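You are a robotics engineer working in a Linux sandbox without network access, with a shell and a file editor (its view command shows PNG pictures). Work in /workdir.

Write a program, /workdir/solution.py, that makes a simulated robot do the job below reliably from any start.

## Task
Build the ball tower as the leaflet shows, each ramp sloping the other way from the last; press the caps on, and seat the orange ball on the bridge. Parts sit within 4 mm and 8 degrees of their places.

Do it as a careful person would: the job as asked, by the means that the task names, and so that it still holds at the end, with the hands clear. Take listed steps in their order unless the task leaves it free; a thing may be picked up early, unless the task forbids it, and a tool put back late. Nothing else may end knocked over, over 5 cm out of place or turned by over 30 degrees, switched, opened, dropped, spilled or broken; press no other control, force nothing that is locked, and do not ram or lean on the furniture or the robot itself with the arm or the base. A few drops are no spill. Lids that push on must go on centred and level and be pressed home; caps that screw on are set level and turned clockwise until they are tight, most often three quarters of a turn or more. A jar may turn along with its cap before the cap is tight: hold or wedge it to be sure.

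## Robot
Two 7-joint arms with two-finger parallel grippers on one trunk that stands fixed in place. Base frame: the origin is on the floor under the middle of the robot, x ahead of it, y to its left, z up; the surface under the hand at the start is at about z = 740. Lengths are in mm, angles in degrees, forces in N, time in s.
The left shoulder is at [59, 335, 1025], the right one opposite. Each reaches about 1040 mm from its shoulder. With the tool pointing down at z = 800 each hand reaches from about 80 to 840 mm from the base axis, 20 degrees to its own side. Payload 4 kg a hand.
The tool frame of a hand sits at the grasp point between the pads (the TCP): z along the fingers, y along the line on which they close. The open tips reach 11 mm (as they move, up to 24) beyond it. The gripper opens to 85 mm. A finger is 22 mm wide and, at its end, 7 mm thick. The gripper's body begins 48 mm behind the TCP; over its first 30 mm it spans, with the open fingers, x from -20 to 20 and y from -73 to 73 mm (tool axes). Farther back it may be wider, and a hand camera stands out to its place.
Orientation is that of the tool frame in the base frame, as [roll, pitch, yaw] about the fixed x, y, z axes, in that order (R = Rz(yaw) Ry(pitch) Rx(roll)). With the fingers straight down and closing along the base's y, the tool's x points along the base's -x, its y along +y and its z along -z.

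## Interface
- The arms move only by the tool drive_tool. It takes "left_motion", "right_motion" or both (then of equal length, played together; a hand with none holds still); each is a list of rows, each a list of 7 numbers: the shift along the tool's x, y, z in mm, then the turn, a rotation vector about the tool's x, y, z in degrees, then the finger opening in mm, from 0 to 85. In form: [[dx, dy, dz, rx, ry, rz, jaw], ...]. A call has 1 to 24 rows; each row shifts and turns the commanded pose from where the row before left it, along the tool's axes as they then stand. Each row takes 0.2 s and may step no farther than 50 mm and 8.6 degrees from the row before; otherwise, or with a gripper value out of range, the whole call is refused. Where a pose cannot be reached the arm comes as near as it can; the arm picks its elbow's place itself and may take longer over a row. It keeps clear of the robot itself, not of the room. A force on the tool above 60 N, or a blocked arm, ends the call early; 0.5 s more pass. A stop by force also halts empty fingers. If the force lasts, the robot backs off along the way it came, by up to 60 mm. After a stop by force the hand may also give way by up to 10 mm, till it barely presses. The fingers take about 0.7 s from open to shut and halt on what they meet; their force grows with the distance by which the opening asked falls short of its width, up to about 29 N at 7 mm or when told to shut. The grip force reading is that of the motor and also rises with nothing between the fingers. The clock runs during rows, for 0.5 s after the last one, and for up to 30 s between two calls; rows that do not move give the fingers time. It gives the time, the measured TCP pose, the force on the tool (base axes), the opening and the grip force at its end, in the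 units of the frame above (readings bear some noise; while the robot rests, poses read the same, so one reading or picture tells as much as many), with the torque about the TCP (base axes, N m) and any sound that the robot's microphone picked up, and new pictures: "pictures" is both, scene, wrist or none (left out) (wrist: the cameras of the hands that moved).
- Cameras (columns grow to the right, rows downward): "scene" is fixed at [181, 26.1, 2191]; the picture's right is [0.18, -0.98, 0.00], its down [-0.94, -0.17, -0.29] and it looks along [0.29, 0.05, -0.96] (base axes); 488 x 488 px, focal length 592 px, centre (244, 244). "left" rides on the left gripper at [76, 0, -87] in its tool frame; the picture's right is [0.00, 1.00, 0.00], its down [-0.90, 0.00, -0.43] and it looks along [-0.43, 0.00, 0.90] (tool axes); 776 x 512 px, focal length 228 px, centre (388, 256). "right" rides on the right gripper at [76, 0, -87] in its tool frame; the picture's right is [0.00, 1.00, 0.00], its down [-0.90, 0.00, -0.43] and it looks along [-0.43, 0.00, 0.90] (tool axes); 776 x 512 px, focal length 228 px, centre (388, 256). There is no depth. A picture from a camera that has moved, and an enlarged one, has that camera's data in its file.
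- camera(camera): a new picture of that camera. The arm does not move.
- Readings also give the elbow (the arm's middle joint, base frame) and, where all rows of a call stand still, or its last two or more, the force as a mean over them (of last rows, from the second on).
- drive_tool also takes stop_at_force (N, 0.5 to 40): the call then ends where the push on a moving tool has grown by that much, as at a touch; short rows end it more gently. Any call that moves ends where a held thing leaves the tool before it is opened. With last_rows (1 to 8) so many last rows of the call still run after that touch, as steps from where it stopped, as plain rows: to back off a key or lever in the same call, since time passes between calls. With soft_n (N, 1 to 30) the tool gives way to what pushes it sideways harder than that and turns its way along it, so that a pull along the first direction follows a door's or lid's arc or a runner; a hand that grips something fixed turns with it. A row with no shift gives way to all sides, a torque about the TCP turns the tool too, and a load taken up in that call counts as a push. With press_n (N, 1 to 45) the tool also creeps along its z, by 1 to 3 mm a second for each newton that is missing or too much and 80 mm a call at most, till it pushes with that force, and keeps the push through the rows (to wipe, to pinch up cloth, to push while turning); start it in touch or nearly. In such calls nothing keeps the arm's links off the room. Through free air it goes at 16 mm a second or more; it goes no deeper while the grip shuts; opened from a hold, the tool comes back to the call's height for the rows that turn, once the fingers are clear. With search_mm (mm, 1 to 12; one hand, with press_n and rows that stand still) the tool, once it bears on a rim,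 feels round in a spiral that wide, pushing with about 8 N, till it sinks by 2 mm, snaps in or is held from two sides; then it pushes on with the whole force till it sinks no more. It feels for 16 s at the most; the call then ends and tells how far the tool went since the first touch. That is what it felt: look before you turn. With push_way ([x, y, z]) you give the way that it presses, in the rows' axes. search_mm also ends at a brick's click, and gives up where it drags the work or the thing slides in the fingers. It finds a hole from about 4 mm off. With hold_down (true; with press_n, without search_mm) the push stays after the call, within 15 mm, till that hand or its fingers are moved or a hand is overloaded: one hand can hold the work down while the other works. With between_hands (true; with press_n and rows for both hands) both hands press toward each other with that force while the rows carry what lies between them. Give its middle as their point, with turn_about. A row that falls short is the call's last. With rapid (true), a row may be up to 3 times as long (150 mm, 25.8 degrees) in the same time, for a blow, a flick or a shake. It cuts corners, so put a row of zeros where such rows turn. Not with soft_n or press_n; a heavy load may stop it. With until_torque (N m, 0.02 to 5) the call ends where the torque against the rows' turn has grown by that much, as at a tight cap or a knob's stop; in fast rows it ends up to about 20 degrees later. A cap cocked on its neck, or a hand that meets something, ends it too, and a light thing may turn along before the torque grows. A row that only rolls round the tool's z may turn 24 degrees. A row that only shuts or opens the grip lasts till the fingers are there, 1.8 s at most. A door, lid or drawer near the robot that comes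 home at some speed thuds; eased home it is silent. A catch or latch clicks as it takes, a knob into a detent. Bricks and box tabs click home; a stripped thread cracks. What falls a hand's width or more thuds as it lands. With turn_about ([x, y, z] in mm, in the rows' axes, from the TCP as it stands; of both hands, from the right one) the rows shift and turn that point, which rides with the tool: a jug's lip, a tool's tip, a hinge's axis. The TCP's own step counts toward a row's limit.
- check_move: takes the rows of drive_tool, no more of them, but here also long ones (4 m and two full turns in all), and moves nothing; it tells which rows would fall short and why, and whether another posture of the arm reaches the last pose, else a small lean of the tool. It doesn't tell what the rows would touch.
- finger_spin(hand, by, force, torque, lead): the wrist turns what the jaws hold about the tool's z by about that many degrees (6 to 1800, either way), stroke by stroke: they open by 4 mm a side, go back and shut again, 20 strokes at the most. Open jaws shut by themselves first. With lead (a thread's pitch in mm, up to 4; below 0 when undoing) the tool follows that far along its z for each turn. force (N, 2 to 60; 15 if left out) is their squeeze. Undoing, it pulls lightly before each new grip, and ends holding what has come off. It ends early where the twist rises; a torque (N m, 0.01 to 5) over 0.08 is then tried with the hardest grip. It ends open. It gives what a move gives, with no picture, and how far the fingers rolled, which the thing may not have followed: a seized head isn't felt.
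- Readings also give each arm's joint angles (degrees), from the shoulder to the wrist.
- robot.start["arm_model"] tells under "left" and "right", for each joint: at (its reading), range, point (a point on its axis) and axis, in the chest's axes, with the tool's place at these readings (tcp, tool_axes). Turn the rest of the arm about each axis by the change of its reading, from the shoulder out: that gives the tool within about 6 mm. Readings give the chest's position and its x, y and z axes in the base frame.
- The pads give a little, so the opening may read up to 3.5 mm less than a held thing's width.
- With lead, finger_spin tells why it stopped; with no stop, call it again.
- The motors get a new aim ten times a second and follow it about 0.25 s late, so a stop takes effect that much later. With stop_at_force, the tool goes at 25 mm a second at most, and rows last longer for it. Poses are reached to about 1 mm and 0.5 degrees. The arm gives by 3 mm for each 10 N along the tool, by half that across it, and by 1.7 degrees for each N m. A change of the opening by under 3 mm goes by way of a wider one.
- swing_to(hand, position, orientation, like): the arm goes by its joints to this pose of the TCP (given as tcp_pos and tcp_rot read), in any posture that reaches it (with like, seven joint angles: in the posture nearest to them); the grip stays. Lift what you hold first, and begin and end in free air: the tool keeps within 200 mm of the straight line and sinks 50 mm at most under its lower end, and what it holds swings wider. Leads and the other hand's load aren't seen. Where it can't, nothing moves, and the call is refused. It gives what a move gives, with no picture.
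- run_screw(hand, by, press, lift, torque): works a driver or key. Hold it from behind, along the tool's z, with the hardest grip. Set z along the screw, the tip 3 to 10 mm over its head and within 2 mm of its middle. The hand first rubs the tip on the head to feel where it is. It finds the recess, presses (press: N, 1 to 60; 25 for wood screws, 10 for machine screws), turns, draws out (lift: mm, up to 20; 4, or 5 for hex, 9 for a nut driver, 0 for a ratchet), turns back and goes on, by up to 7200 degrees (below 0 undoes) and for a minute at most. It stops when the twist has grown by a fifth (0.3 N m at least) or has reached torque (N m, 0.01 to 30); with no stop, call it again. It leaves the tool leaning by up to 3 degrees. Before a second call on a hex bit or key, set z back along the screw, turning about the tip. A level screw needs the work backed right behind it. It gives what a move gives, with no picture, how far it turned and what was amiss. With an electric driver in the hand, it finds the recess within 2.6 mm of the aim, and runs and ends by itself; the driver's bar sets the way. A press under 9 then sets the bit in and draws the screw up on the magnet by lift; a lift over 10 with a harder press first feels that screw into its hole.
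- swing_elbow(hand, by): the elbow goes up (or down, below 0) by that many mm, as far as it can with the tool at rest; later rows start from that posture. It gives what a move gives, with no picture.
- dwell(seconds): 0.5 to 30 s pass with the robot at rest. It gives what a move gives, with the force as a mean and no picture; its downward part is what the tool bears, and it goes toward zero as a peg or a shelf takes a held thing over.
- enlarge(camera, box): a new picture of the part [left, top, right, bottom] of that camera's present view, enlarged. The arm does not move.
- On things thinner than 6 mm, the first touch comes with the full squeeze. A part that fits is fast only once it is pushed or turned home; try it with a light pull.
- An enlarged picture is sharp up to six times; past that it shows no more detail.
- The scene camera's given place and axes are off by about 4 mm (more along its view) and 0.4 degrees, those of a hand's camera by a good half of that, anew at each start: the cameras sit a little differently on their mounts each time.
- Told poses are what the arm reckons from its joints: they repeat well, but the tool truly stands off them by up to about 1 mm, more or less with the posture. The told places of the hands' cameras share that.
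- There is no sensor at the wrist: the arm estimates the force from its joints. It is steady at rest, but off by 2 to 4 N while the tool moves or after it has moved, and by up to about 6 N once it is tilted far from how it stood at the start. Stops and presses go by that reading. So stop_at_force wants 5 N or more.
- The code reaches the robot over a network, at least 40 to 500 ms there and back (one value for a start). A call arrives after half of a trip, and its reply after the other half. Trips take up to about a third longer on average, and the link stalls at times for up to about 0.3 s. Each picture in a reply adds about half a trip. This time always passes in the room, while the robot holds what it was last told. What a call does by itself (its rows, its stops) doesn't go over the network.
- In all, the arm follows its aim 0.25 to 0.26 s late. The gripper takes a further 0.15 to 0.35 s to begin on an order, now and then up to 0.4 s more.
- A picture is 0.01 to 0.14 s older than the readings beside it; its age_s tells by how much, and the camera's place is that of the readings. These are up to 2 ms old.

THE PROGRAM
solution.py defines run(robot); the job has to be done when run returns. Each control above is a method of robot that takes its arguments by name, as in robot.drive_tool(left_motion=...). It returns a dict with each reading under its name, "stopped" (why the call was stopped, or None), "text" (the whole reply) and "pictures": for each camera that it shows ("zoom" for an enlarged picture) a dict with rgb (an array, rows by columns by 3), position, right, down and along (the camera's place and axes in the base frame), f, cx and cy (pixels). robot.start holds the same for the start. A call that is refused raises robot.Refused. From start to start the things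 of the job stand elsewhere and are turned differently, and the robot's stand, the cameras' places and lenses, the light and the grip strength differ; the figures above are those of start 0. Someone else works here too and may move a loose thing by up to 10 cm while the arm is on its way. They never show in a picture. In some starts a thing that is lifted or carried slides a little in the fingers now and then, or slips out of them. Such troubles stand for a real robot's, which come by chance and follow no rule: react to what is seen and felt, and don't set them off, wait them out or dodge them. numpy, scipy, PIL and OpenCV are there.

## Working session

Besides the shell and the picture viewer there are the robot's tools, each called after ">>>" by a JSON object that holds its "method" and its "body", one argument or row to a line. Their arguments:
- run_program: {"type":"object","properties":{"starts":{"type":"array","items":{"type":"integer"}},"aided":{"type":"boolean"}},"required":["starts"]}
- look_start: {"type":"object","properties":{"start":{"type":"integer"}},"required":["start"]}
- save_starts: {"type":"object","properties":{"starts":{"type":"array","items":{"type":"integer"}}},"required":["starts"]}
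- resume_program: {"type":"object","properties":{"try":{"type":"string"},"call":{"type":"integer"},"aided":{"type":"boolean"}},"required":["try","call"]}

Start 0 reads:
time: 0.0
left_tcp_pos: [500.5, 212.0, 1036.5]
left_tcp_rot: [180.0, 0.0, 180.0]
left_contact_force: [0.0, 0.0, 0.0]
left_torque: [0.0, 0.0, 0.0]
left_grip_width: 85.3
left_finger_force: 0.0
left_joint angles: [-6.1, 24.2, -32.1, 81.5, 12.8, 77.9, 153.6]
left_elbow: [227.0, 354.0, 1409.9]
right_tcp_pos: [425.4, -175.3, 1070.3]
right_tcp_rot: [179.9, 0.1, -180.0]
right_contact_force: [0.0, 0.0, 0.0]
right_torque: [0.0, 0.0, 0.0]
right_grip_width: 85.3
right_finger_force: 0.0
right_joint angles: [-12.1, 17.3, -47.1, 87.3, 12.7, 80.8, 144.3]
right_elbow: [177.1, -362.0, 1427.9]
chest position: [0.0, -0.1, 1024.9]
chest axes: [[1.0, 0.0004, 0.0], [-0.0004, 1.0, 0.0], [0.0, 0.0, 1.0]]
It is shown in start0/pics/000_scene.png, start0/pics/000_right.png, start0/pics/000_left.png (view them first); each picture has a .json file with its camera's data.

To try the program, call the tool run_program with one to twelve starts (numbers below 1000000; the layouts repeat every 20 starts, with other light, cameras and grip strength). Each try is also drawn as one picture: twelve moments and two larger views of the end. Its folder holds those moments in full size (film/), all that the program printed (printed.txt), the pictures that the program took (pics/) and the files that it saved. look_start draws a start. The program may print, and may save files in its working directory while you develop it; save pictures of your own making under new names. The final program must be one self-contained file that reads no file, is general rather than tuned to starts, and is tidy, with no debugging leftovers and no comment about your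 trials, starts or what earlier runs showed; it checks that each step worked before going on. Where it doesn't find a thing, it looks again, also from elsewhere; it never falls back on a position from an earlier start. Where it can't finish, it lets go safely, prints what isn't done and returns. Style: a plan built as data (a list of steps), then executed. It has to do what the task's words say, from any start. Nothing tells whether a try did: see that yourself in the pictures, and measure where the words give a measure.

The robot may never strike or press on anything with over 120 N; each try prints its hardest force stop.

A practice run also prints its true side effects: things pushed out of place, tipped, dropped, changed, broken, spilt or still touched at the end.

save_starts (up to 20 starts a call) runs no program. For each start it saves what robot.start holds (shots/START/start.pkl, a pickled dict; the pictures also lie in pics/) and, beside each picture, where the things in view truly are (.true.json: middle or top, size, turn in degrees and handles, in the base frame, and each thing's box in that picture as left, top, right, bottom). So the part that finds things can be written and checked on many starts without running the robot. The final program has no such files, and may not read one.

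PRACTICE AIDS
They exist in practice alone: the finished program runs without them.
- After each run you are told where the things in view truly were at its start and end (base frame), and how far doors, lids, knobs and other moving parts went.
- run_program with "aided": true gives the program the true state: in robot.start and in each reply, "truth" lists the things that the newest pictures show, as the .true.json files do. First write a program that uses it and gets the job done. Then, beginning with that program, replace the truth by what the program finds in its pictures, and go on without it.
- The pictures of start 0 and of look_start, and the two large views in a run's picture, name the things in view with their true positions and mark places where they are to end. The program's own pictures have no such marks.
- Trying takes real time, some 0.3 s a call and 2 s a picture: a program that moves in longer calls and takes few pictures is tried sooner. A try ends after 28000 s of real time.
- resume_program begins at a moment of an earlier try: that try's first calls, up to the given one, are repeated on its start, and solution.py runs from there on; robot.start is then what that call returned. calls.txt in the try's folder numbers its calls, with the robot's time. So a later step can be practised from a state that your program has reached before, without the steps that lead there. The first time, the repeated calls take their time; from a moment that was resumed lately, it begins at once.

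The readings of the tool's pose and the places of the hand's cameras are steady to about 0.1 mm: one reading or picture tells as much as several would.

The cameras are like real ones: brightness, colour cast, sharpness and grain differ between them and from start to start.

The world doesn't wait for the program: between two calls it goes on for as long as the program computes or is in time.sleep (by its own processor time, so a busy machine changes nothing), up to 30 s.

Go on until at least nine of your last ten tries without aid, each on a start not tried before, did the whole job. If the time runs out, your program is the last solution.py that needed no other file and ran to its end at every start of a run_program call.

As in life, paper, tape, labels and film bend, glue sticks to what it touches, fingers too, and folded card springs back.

```bash
cd /workdir; ls -laR . | head -50; cat start0/pics/*.json; nproc; free -g; python3 -c "import cv2, scipy, numpy; print(cv2.__version__, scipy.__version__, numpy.__version__)"
```

```text
.:
total 16
drwxr-xr-x  4 agent agent 4096 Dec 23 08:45 .
drwxr-xr-x 22 root  root  4096 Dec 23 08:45 ..
drwxr-xr-x  2 agent agent 4096 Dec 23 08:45 pics
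drwxr-xr-x  3 agent agent 4096 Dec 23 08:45 start0

./pics:
total 8
drwxr-xr-x 2 agent agent 4096 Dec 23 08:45 .
drwxr-xr-x 4 agent agent 4096 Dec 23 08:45 ..

./start0:
total 12
drwxr-xr-x 3 agent agent 4096 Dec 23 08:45 .
drwxr-xr-x 4 agent agent 4096 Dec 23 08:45 ..
drwxr-xr-x 2 agent agent 4096 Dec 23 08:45 pics

./start0/pics:
total 1312
drwxr-xr-x 2 agent agent   4096 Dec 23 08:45 .
drwxr-xr-x 3 agent agent   4096 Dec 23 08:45 ..
-rw-r--r-- 1 agent agent    195 Jan  1  1970 000_left.json
-rw-r--r-- 1 agent agent 427171 Jan  1  1970 000_left.png
-rw-r--r-- 1 agent agent    192 Jan  1  1970 000_right.json
-rw-r--r-- 1 agent agent 506336 Jan  1  1970 000_right.png
-rw-r--r-- 1 agent agent    194 Jan  1  1970 000_scene.json
-rw-r--r-- 1 agent agent 384467 Jan  1  1970 000_scene.png
{"position": [424.9, 212.2, 1123.8], "right": [-0.0002, 1.0, -0.0004], "down": [0.9025, 0.0003, 0.4308], "along": [0.4308, -0.0003, -0.9025], "f": 227.8, "cx": 388.0, "cy": 256.0, "age_s": 0.123}{"position": [350.0, -175.6, 1156.9], "right": [0.0004, 1.0, 0.0012], "down": [0.9024, -0.0008, 0.431], "along": [0.431, 0.0009, -0.9024], "f": 227.8, "cx": 388.0, "cy": 256.0, "age_s": 0.118}{"position": [181.0, 26.1, 2191.0], "right": [0.1767, -0.9843, 0.0], "down": [-0.942, -0.1691, -0.2899], "along": [0.2853, 0.0512, -0.9571], "f": 592.2, "cx": 244.0, "cy": 244.0, "age_s": 0.126}2
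               total        used        free      shared  buff/cache   available
Mem:               3           0           3           0           0           3
Swap:              0           0           0
4.12.0 1.16.1 2.3.5
```

View /workdir/start0/pics/000_scene.png

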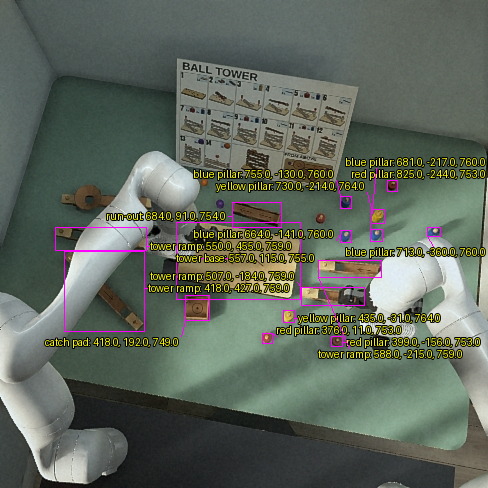

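View /workdir/start0/pics/000_left.png

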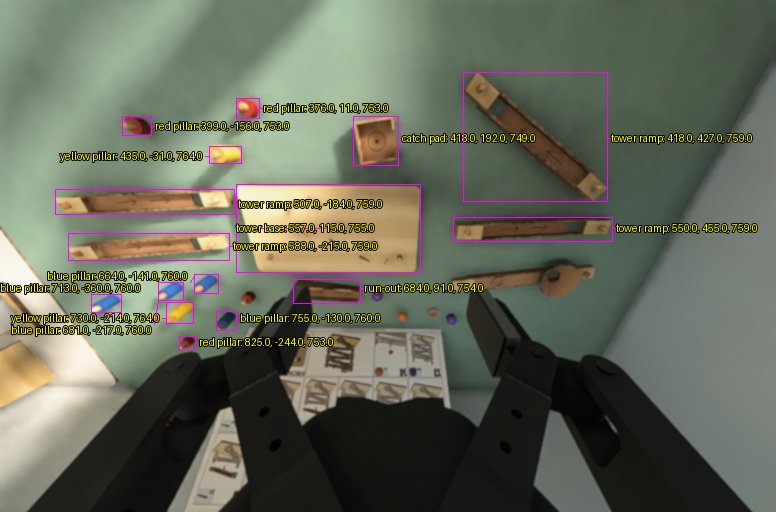

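View /workdir/start0/pics/000_right.png

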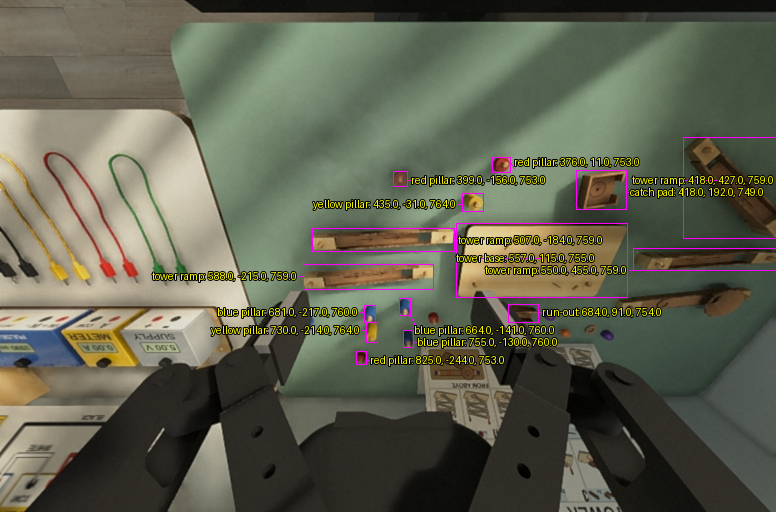

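>>> {"method": "save_starts", "body": {
  "starts": [0,1,2,3,4,5,6,7,8,9,10,11,12,13,14,15,16,17,18,19]
}}

```text
shots/0: start.pkl, pics/000_scene.true.json, pics/000_right.true.json, pics/000_left.true.json
shots/1: start.pkl, pics/000_scene.true.json, pics/000_right.true.json, pics/000_left.true.json
shots/2: start.pkl, pics/000_scene.true.json, pics/000_right.true.json, pics/000_left.true.json
shots/3: start.pkl, pics/000_scene.true.json, pics/000_right.true.json, pics/000_left.true.json
shots/4: start.pkl, pics/000_scene.true.json, pics/000_right.true.json, pics/000_left.true.json
shots/5: start.pkl, pics/000_scene.true.json, pics/000_right.true.json, pics/000_left.true.json
shots/6: start.pkl, pics/000_scene.true.json, pics/000_right.true.json, pics/000_left.true.json
shots/7: start.pkl, pics/000_scene.true.json, pics/000_right.true.json, pics/000_left.true.json
shots/8: start.pkl, pics/000_scene.true.json, pics/000_right.true.json, pics/000_left.true.json
shots/9: start.pkl, pics/000_scene.true.json, pics/000_right.true.json, pics/000_left.true.json
shots/10: start.pkl, pics/000_scene.true.json, pics/000_right.true.json, pics/000_left.true.json
shots/11: start.pkl, pics/000_scene.true.json, pics/000_right.true.json, pics/000_left.true.json
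shots/12: start.pkl, pics/000_scene.true.json, pics/000_right.true.json, pics/000_left.true.json
shots/13: start.pkl, pics/000_scene.true.json, pics/000_right.true.json, pics/000_left.true.json
shots/14: start.pkl, pics/000_scene.true.json, pics/000_right.true.json, pics/000_left.true.json
shots/15: start.pkl, pics/000_scene.true.json, pics/000_right.true.json, pics/000_left.true.json
shots/16: start.pkl, pics/000_scene.true.json, pics/000_right.true.json, pics/000_left.true.json
shots/17: start.pkl, pics/000_scene.true.json, pics/000_right.true.json, pics/000_left.true.json
shots/18: start.pkl, pics/000_scene.true.json, pics/000_right.true.json, pics/000_left.true.json
shots/19: start.pkl, pics/000_scene.true.json, pics/000_right.true.json, pics/000_left.true.json
```

```bash
cd /workdir; ls -la shots/0 shots/0/pics; for c in scene left right; do echo; cat shots/0/pics/000_$c.true.json; done; python3 -c "
import pickle
d=pickle.load(open('shots/0/start.pkl','rb'))
for k,v in d.items():
    if k!='pictures': print(k, ':', v)
for k,v in d['pictures'].items(): print(k, {a:(b if a!='rgb' else b.shape) for a,b in v.items()})
"
```

```text
shots/0:
total 3044
drwxr-xr-x  3 agent agent    4096 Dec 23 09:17 .
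drwxr-xr-x 22 agent agent    4096 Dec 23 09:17 ..
drwxr-xr-x  2 agent agent    4096 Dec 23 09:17 pics
-rw-r--r--  1 agent agent 3102941 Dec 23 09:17 start.pkl

shots/0/pics:
total 1324
drwxr-xr-x 2 agent agent   4096 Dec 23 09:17 .
drwxr-xr-x 3 agent agent   4096 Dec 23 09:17 ..
-rw-r--r-- 1 agent agent    195 Jan  1  1970 000_left.json
-rw-r--r-- 1 agent agent 424513 Jan  1  1970 000_left.png
-rw-r--r-- 1 agent agent   2743 Jan  1  1970 000_left.true.json
-rw-r--r-- 1 agent agent    192 Jan  1  1970 000_right.json
-rw-r--r-- 1 agent agent 508982 Jan  1  1970 000_right.png
-rw-r--r-- 1 agent agent   2719 Jan  1  1970 000_right.true.json
-rw-r--r-- 1 agent agent    194 Jan  1  1970 000_scene.json
-rw-r--r-- 1 agent agent 382712 Jan  1  1970 000_scene.png
-rw-r--r-- 1 agent agent   2746 Jan  1  1970 000_scene.true.json

{"time_s": 0.0, "things": [{"name": "tower base", "centre": [557.0, 115.0, 755.0], "size": [290.0, 154.0, 30.0], "yaw": -90.0, "tilt": 0, "foot_top_z": [740.0, 770.0], "box": [176, 222, 300, 299]}, {"name": "run-out", "centre": [684.0, 91.0, 754.0], "size": [122.0, 29.0, 28.0], "yaw": -98.0, "tilt": 0, "foot_top_z": [740.0, 768.0], "box": [232, 202, 281, 227]}, {"name": "catch pad", "centre": [418.0, 192.0, 749.0], "size": [56.0, 56.0, 18.0], "yaw": -82.0, "tilt": 0, "foot_top_z": [740.0, 758.0], "box": [185, 295, 209, 320]}, {"name": "yellow pillar", "centre": [435.0, -31.0, 764.0], "size": [23.0, 23.0, 48.0], "yaw": -87.0, "tilt": 0, "foot_top_z": [740.0, 788.0], "box": [283, 310, 294, 322]}, {"name": "yellow pillar", "centre": [730.0, -214.0, 764.0], "size": [23.0, 23.0, 48.0], "yaw": 157.0, "tilt": 0, "foot_top_z": [740.0, 788.0], "box": [371, 209, 384, 223]}, {"name": "tower ramp", "centre": [418.0, 427.0, 759.0], "size": [260.0, 29.0, 38.0], "yaw": 56.0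, "tilt": 0, "foot_top_z": [740.0, 778.0], "box": [64, 251, 144, 331]}, {"name": "blue pillar", "centre": [713.0, -360.0, 760.0], "size": [23.0, 23.0, 40.0], "yaw": 102.0, "tilt": 0, "foot_top_z": [740.0, 780.0], "box": [427, 227, 440, 236]}, {"name": "red pillar", "centre": [376.0, 11.0, 753.0], "size": [23.0, 23.0, 26.0], "yaw": 123.0, "tilt": 0, "foot_top_z": [740.0, 766.0], "box": [262, 333, 272, 343]}, {"name": "tower ramp", "centre": [507.0, -184.0, 759.0], "size": [260.0, 29.0, 38.0], "yaw": -88.0, "tilt": 0, "foot_top_z": [740.0, 778.0], "box": [301, 287, 364, 305]}, {"name": "blue pillar", "centre": [664.0, -141.0, 760.0], "size": [23.0, 23.0, 40.0], "yaw": 32.0, "tilt": 0, "foot_top_z": [740.0, 780.0], "box": [340, 230, 351, 242]}, {"name": "red pillar", "centre": [825.0, -244.0, 753.0], "size": [23.0, 23.0, 26.0], "yaw": -25.0, "tilt": 0, "foot_top_z": [740.0, 766.0], "box": [387, 180, 397, 191]}, {"name": "tower ramp", "centre": [550.0, 455.0, 759.0], "size": [260.0, 29.0, 38.0], "yaw": -89.0, "tilt": 0, "foot_top_z": [740.0, 778.0], "box": [55, 227, 146, 250]}, {"name": "blue pillar", "centre": [755.0, -130.0, 760.0], "size": [23.0, 23.0, 40.0], "yaw": 99.0, "tilt": 0, "foot_top_z": [740.0, 780.0], "box": [340, 196, 351, 208]}, {"name": "red pillar", "centre": [399.0, -156.0, 753.0], "size": [23.0, 23.0, 26.0], "yaw": 159.0, "tilt": 0, "foot_top_z": [740.0, 766.0], "box": [331, 336, 342, 346]}, {"name": "tower ramp", "centre": [588.0, -215.0, 759.0], "size": [260.0, 29.0, 38.0], "yaw": -86.0, "tilt": 0, "foot_top_z": [740.0, 778.0], "box": [318, 260, 381, 277]}, {"name": "blue pillar", "centre": [681.0, -217.0, 760.0], "size": [23.0, 23.0, 40.0], "yaw": -69.0, "tilt": 0, "foot_top_z": [740.0, 780.0], "box": [370, 229, 382, 241]}]}
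{"time_s": 0.0, "things": [{"name": "tower base", "centre": [557.0, 115.0, 755.0], "size": [290.0, 154.0, 30.0], "yaw": -90.0, "tilt": 0, "foot_top_z": [740.0, 770.0], "box": [236, 184, 420, 272]}, {"name": "run-out", "centre": [684.0, 91.0, 754.0], "size": [122.0, 29.0, 28.0], "yaw": -98.0, "tilt": 0, "foot_top_z": [740.0, 768.0], "box": [293, 279, 360, 303]}, {"name": "catch pad", "centre": [418.0, 192.0, 749.0], "size": [56.0, 56.0, 18.0], "yaw": -82.0, "tilt": 0, "foot_top_z": [740.0, 758.0], "box": [353, 116, 398, 165]}, {"name": "yellow pillar", "centre": [435.0, -31.0, 764.0], "size": [23.0, 23.0, 48.0], "yaw": -87.0, "tilt": 0, "foot_top_z": [740.0, 788.0], "box": [209, 146, 241, 163]}, {"name": "yellow pillar", "centre": [730.0, -214.0, 764.0], "size": [23.0, 23.0, 48.0], "yaw": 157.0, "tilt": 0, "foot_top_z": [740.0, 788.0], "box": [166, 302, 193, 323]}, {"name": "tower ramp", "centre": [418.0, 427.0, 759.0], "size": [260.0, 29.0, 38.0], "yaw": 56.0, "tilt": 0, "foot_top_z": [740.0, 778.0], "box": [463, 72, 607, 201]}, {"name": "blue pillar", "centre": [713.0, -360.0, 760.0], "size": [23.0, 23.0, 40.0], "yaw": 102.0, "tilt": 0, "foot_top_z": [740.0, 780.0], "box": [91, 294, 121, 312]}, {"name": "red pillar", "centre": [376.0, 11.0, 753.0], "size": [23.0, 23.0, 26.0], "yaw": 123.0, "tilt": 0, "foot_top_z": [740.0, 766.0], "box": [236, 98, 259, 118]}, {"name": "tower ramp", "centre": [507.0, -184.0, 759.0], "size": [260.0, 29.0, 38.0], "yaw": -88.0, "tilt": 0, "foot_top_z": [740.0, 778.0], "box": [55, 189, 234, 214]}, {"name": "blue pillar", "centre": [664.0, -141.0, 760.0], "size": [23.0, 23.0, 40.0], "yaw": 32.0, "tilt": 0, "foot_top_z": [740.0, 780.0], "box": [194, 274, 218, 293]}, {"name": "red pillar", "centre": [825.0, -244.0, 753.0], "size": [23.0, 23.0, 26.0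], "yaw": -25.0, "tilt": 0, "foot_top_z": [740.0, 766.0], "box": [179, 336, 195, 349]}, {"name": "tower ramp", "centre": [550.0, 455.0, 759.0], "size": [260.0, 29.0, 38.0], "yaw": -89.0, "tilt": 0, "foot_top_z": [740.0, 778.0], "box": [453, 217, 612, 241]}, {"name": "blue pillar", "centre": [755.0, -130.0, 760.0], "size": [23.0, 23.0, 40.0], "yaw": 99.0, "tilt": 0, "foot_top_z": [740.0, 780.0], "box": [216, 311, 236, 330]}, {"name": "red pillar", "centre": [399.0, -156.0, 753.0], "size": [23.0, 23.0, 26.0], "yaw": 159.0, "tilt": 0, "foot_top_z": [740.0, 766.0], "box": [122, 116, 151, 135]}, {"name": "tower ramp", "centre": [588.0, -215.0, 759.0], "size": [260.0, 29.0, 38.0], "yaw": -86.0, "tilt": 0, "foot_top_z": [740.0, 778.0], "box": [68, 233, 229, 260]}, {"name": "blue pillar", "centre": [681.0, -217.0, 760.0], "size": [23.0, 23.0, 40.0], "yaw": -69.0, "tilt": 0, "foot_top_z": [740.0, 780.0], "box": [158, 282, 183, 300]}]}
{"time_s": 0.0, "things": [{"name": "tower base", "centre": [557.0, 115.0, 755.0], "size": [290.0, 154.0, 30.0], "yaw": -90.0, "tilt": 0, "foot_top_z": [740.0, 770.0], "box": [456, 223, 627, 297]}, {"name": "run-out", "centre": [684.0, 91.0, 754.0], "size": [122.0, 29.0, 28.0], "yaw": -98.0, "tilt": 0, "foot_top_z": [740.0, 768.0], "box": [508, 304, 538, 322]}, {"name": "catch pad", "centre": [418.0, 192.0, 749.0], "size": [56.0, 56.0, 18.0], "yaw": -82.0, "tilt": 0, "foot_top_z": [740.0, 758.0], "box": [576, 170, 626, 209]}, {"name": "yellow pillar", "centre": [435.0, -31.0, 764.0], "size": [23.0, 23.0, 48.0], "yaw": -87.0, "tilt": 0, "foot_top_z": [740.0, 788.0], "box": [462, 193, 483, 211]}, {"name": "yellow pillar", "centre": [730.0, -214.0, 764.0], "size": [23.0, 23.0, 48.0], "yaw": 157.0, "tilt": 0, "foot_top_z": [740.0, 788.0], "box": [366, 322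, 377, 342]}, {"name": "tower ramp", "centre": [418.0, 427.0, 759.0], "size": [260.0, 29.0, 38.0], "yaw": 56.0, "tilt": 0, "foot_top_z": [740.0, 778.0], "box": [683, 137, 776, 238]}, {"name": "blue pillar", "centre": [713.0, -360.0, 760.0], "size": [23.0, 23.0, 40.0], "yaw": 102.0, "tilt": 0, "foot_top_z": [740.0, 780.0]}, {"name": "red pillar", "centre": [376.0, 11.0, 753.0], "size": [23.0, 23.0, 26.0], "yaw": 123.0, "tilt": 0, "foot_top_z": [740.0, 766.0], "box": [492, 157, 510, 172]}, {"name": "tower ramp", "centre": [507.0, -184.0, 759.0], "size": [260.0, 29.0, 38.0], "yaw": -88.0, "tilt": 0, "foot_top_z": [740.0, 778.0], "box": [312, 228, 454, 251]}, {"name": "blue pillar", "centre": [664.0, -141.0, 760.0], "size": [23.0, 23.0, 40.0], "yaw": 32.0, "tilt": 0, "foot_top_z": [740.0, 780.0], "box": [399, 298, 410, 315]}, {"name": "red pillar", "centre": [825.0, -244.0, 753.0], "size": [23.0, 23.0, 26.0], "yaw": -25.0, "tilt": 0, "foot_top_z": [740.0, 766.0], "box": [356, 351, 366, 364]}, {"name": "tower ramp", "centre": [550.0, 455.0, 759.0], "size": [260.0, 29.0, 38.0], "yaw": -89.0, "tilt": 0, "foot_top_z": [740.0, 778.0], "box": [633, 248, 776, 270]}, {"name": "blue pillar", "centre": [755.0, -130.0, 760.0], "size": [23.0, 23.0, 40.0], "yaw": 99.0, "tilt": 0, "foot_top_z": [740.0, 780.0], "box": [403, 330, 413, 347]}, {"name": "red pillar", "centre": [399.0, -156.0, 753.0], "size": [23.0, 23.0, 26.0], "yaw": 159.0, "tilt": 0, "foot_top_z": [740.0, 766.0], "box": [393, 171, 407, 186]}, {"name": "tower ramp", "centre": [588.0, -215.0, 759.0], "size": [260.0, 29.0, 38.0], "yaw": -86.0, "tilt": 0, "foot_top_z": [740.0, 778.0], "box": [303, 264, 433, 289]}, {"name": "blue pillar", "centre": [681.0, -217.0, 760.0], "size": [23.0, 23.0, 40.0], "yaw": -69.0, "tilt": 0, "foot_top_z":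 [740.0, 780.0], "box": [364, 305, 375, 322]}]}stopped : None
text : time: 0.0
left_tcp_pos: [500.5, 212.0, 1036.5]
left_tcp_rot: [180.0, 0.0, 180.0]
left_contact_force: [0.0, 0.0, 0.0]
left_torque: [0.0, 0.0, 0.0]
left_grip_width: 85.3
left_finger_force: 0.0
left_joint angles: [-6.1, 24.2, -32.1, 81.5, 12.8, 77.9, 153.6]
left_elbow: [227.0, 354.0, 1409.9]
right_tcp_pos: [425.4, -175.3, 1070.3]
right_tcp_rot: [179.9, 0.1, -180.0]
right_contact_force: [0.0, 0.0, 0.0]
right_torque: [0.0, 0.0, 0.0]
right_grip_width: 85.3
right_finger_force: 0.0
right_joint angles: [-12.1, 17.3, -47.1, 87.3, 12.7, 80.8, 144.3]
right_elbow: [177.1, -362.0, 1427.9]
chest position: [0.0, -0.1, 1024.9]
chest axes: [[1.0, 0.0004, 0.0], [-0.0004, 1.0, 0.0], [0.0, 0.0, 1.0]]
time : 0.0
left_tcp_pos : [500.5, 212.0, 1036.5]
left_tcp_rot : [180.0, 0.0, 180.0]
left_contact_force : [0.0, 0.0, 0.0]
left_torque : [0.0, 0.0, 0.0]
left_grip_width : 85.3
left_finger_force : 0.0
left_joint angles : [-6.1, 24.2, -32.1, 81.5, 12.8, 77.9, 153.6]
left_elbow : [227.0, 354.0, 1409.9]
right_tcp_pos : [425.4, -175.3, 1070.3]
right_tcp_rot : [179.9, 0.1, -180.0]
right_contact_force : [0.0, 0.0, 0.0]
right_torque : [0.0, 0.0, 0.0]
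right_grip_width : 85.3
right_finger_force : 0.0
right_joint angles : [-12.1, 17.3, -47.1, 87.3, 12.7, 80.8, 144.3]
right_elbow : [177.1, -362.0, 1427.9]
chest position : [0.0, -0.1, 1024.9]
chest axes : [[1.0, 0.0004, 0.0], [-0.0004, 1.0, 0.0], [0.0, 0.0, 1.0]]
arm_model : {'left': {'at': [-6.12, 24.18, -32.08, 81.5, 12.84, 77.94, 153.62], 'range': [[-175.0, 175.0], [-126.0, 126.0], [-175.0, 175.0], [2.0, 145.0], [-175.0, 175.0], [-117.0, 117.0], [-175.0, 175.0]], 'point': [[60.0, 330.0, -128.4], [59.4, 335.3, 0.0], [144.4, 350.9, 191.9], [227.6, 354.4, 385.2], [407.8, 258.2, 343.2], [500.5, 212.0, 321.1], [500.5, 211.8, 153.7]], 'axis': [[0.0, 0.0, -1.0], [-0.1067, 0.9943, 0.0], [0.4072, 0.0437, 0.9123], [0.3913, 0.8942, -0.2175], [0.8764, -0.4342, -0.2083], [0.444, 0.8961, -0.0001], [0.0005, -0.0004, -1.0]], 'slides': [False, False, False, False, False, False, False], 'tcp': [500.6, 211.7, 11.6], 'tool_axes': [[-1.0, -0.0004, -0.0005], [-0.0004, 1.0, -0.0004], [0.0005, -0.0004, -1.0]]}, 'right': {'at': [-12.07, 17.31, -47.06, 87.33, 12.72, 80.82, 144.3], 'range': [[-175.0, 175.0], [-126.0, 126.0], [-175.0, 175.0], [2.0, 145.0], [-175.0, 175.0], [-117.0, 117.0], [-175.0, 175.0]], 'point': [[60.0, -330.0, -128.4], [58.9, -335.3, 0.0], [118.8, -354.6, 200.9], [176.5, -362.5, 403.1], [340.2, -237.2, 371.5], [425.0, -176.0, 354.8], [425.1, -175.6, 187.3]], 'axis': [[0.0, 0.0, 1.0], [0.209, 0.9779, 0.0], [-0.2909, 0.0622, -0.9547], [-0.5411, 0.8123, 0.2178], [-0.8017, -0.5764, 0.1581], [-0.5837, 0.812, 0.0004], [-0.001, -0.0012, 1.0]], 'slides': [False, False, False, False, False, False, False], 'tcp': [425.2, -175.4, 45.3], 'tool_axes': [[-1.0, -0.0001, -0.001], [-0.0001, 1.0, 0.0012], [0.001, 0.0012, -1.0]]}}
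scene {'position': array([ 181. ,   26.1, 2191. ]), 'right': array([ 0.1767, -0.9843,  0.    ]), 'down': array([-0.942 , -0.1691, -0.2899]), 'along': array([ 0.2853,  0.0512, -0.9571]), 'f': 592.2, 'cx': 244.0, 'cy': 244.0, 'age_s': 0.126, 'rgb': (488, 488, 3)}
right {'position': array([ 350. , -175.6, 1156.9]), 'right': array([4.0e-04, 1.0e+00, 1.2e-03]), 'down': array([ 9.024e-01, -8.000e-04,  4.310e-01]), 'along': array([ 4.310e-01,  9.000e-04, -9.024e-01]), 'f': 227.8, 'cx': 388.0, 'cy': 256.0, 'age_s': 0.118, 'rgb': (512, 776, 3)}
left {'position': array([ 424.9,  212.2, 1123.8]), 'right': array([-2.e-04,  1.e+00, -4.e-04]), 'down': array([9.025e-01, 3.000e-04, 4.308e-01]), 'along': array([ 4.308e-01, -3.000e-04, -9.025e-01]), 'f': 227.8, 'cx': 388.0, 'cy': 256.0, 'age_s': 0.123, 'rgb': (512, 776, 3)}
```

```bash
cd /workdir; mkdir -p v; python3 -c "
from PIL import Image
for g in range(5):
    M=Image.new('RGB',(1464,1464))
    for i in range(4):
        im=Image.open(f'shots/{g*4+i}/pics/000_scene.png').resize((732,732),Image.LANCZOS)
        M.paste(im,((i%2)*732,(i//2)*732))
    M.save(f'v/sc{g}.png')
"
```

```text
(no output)
```

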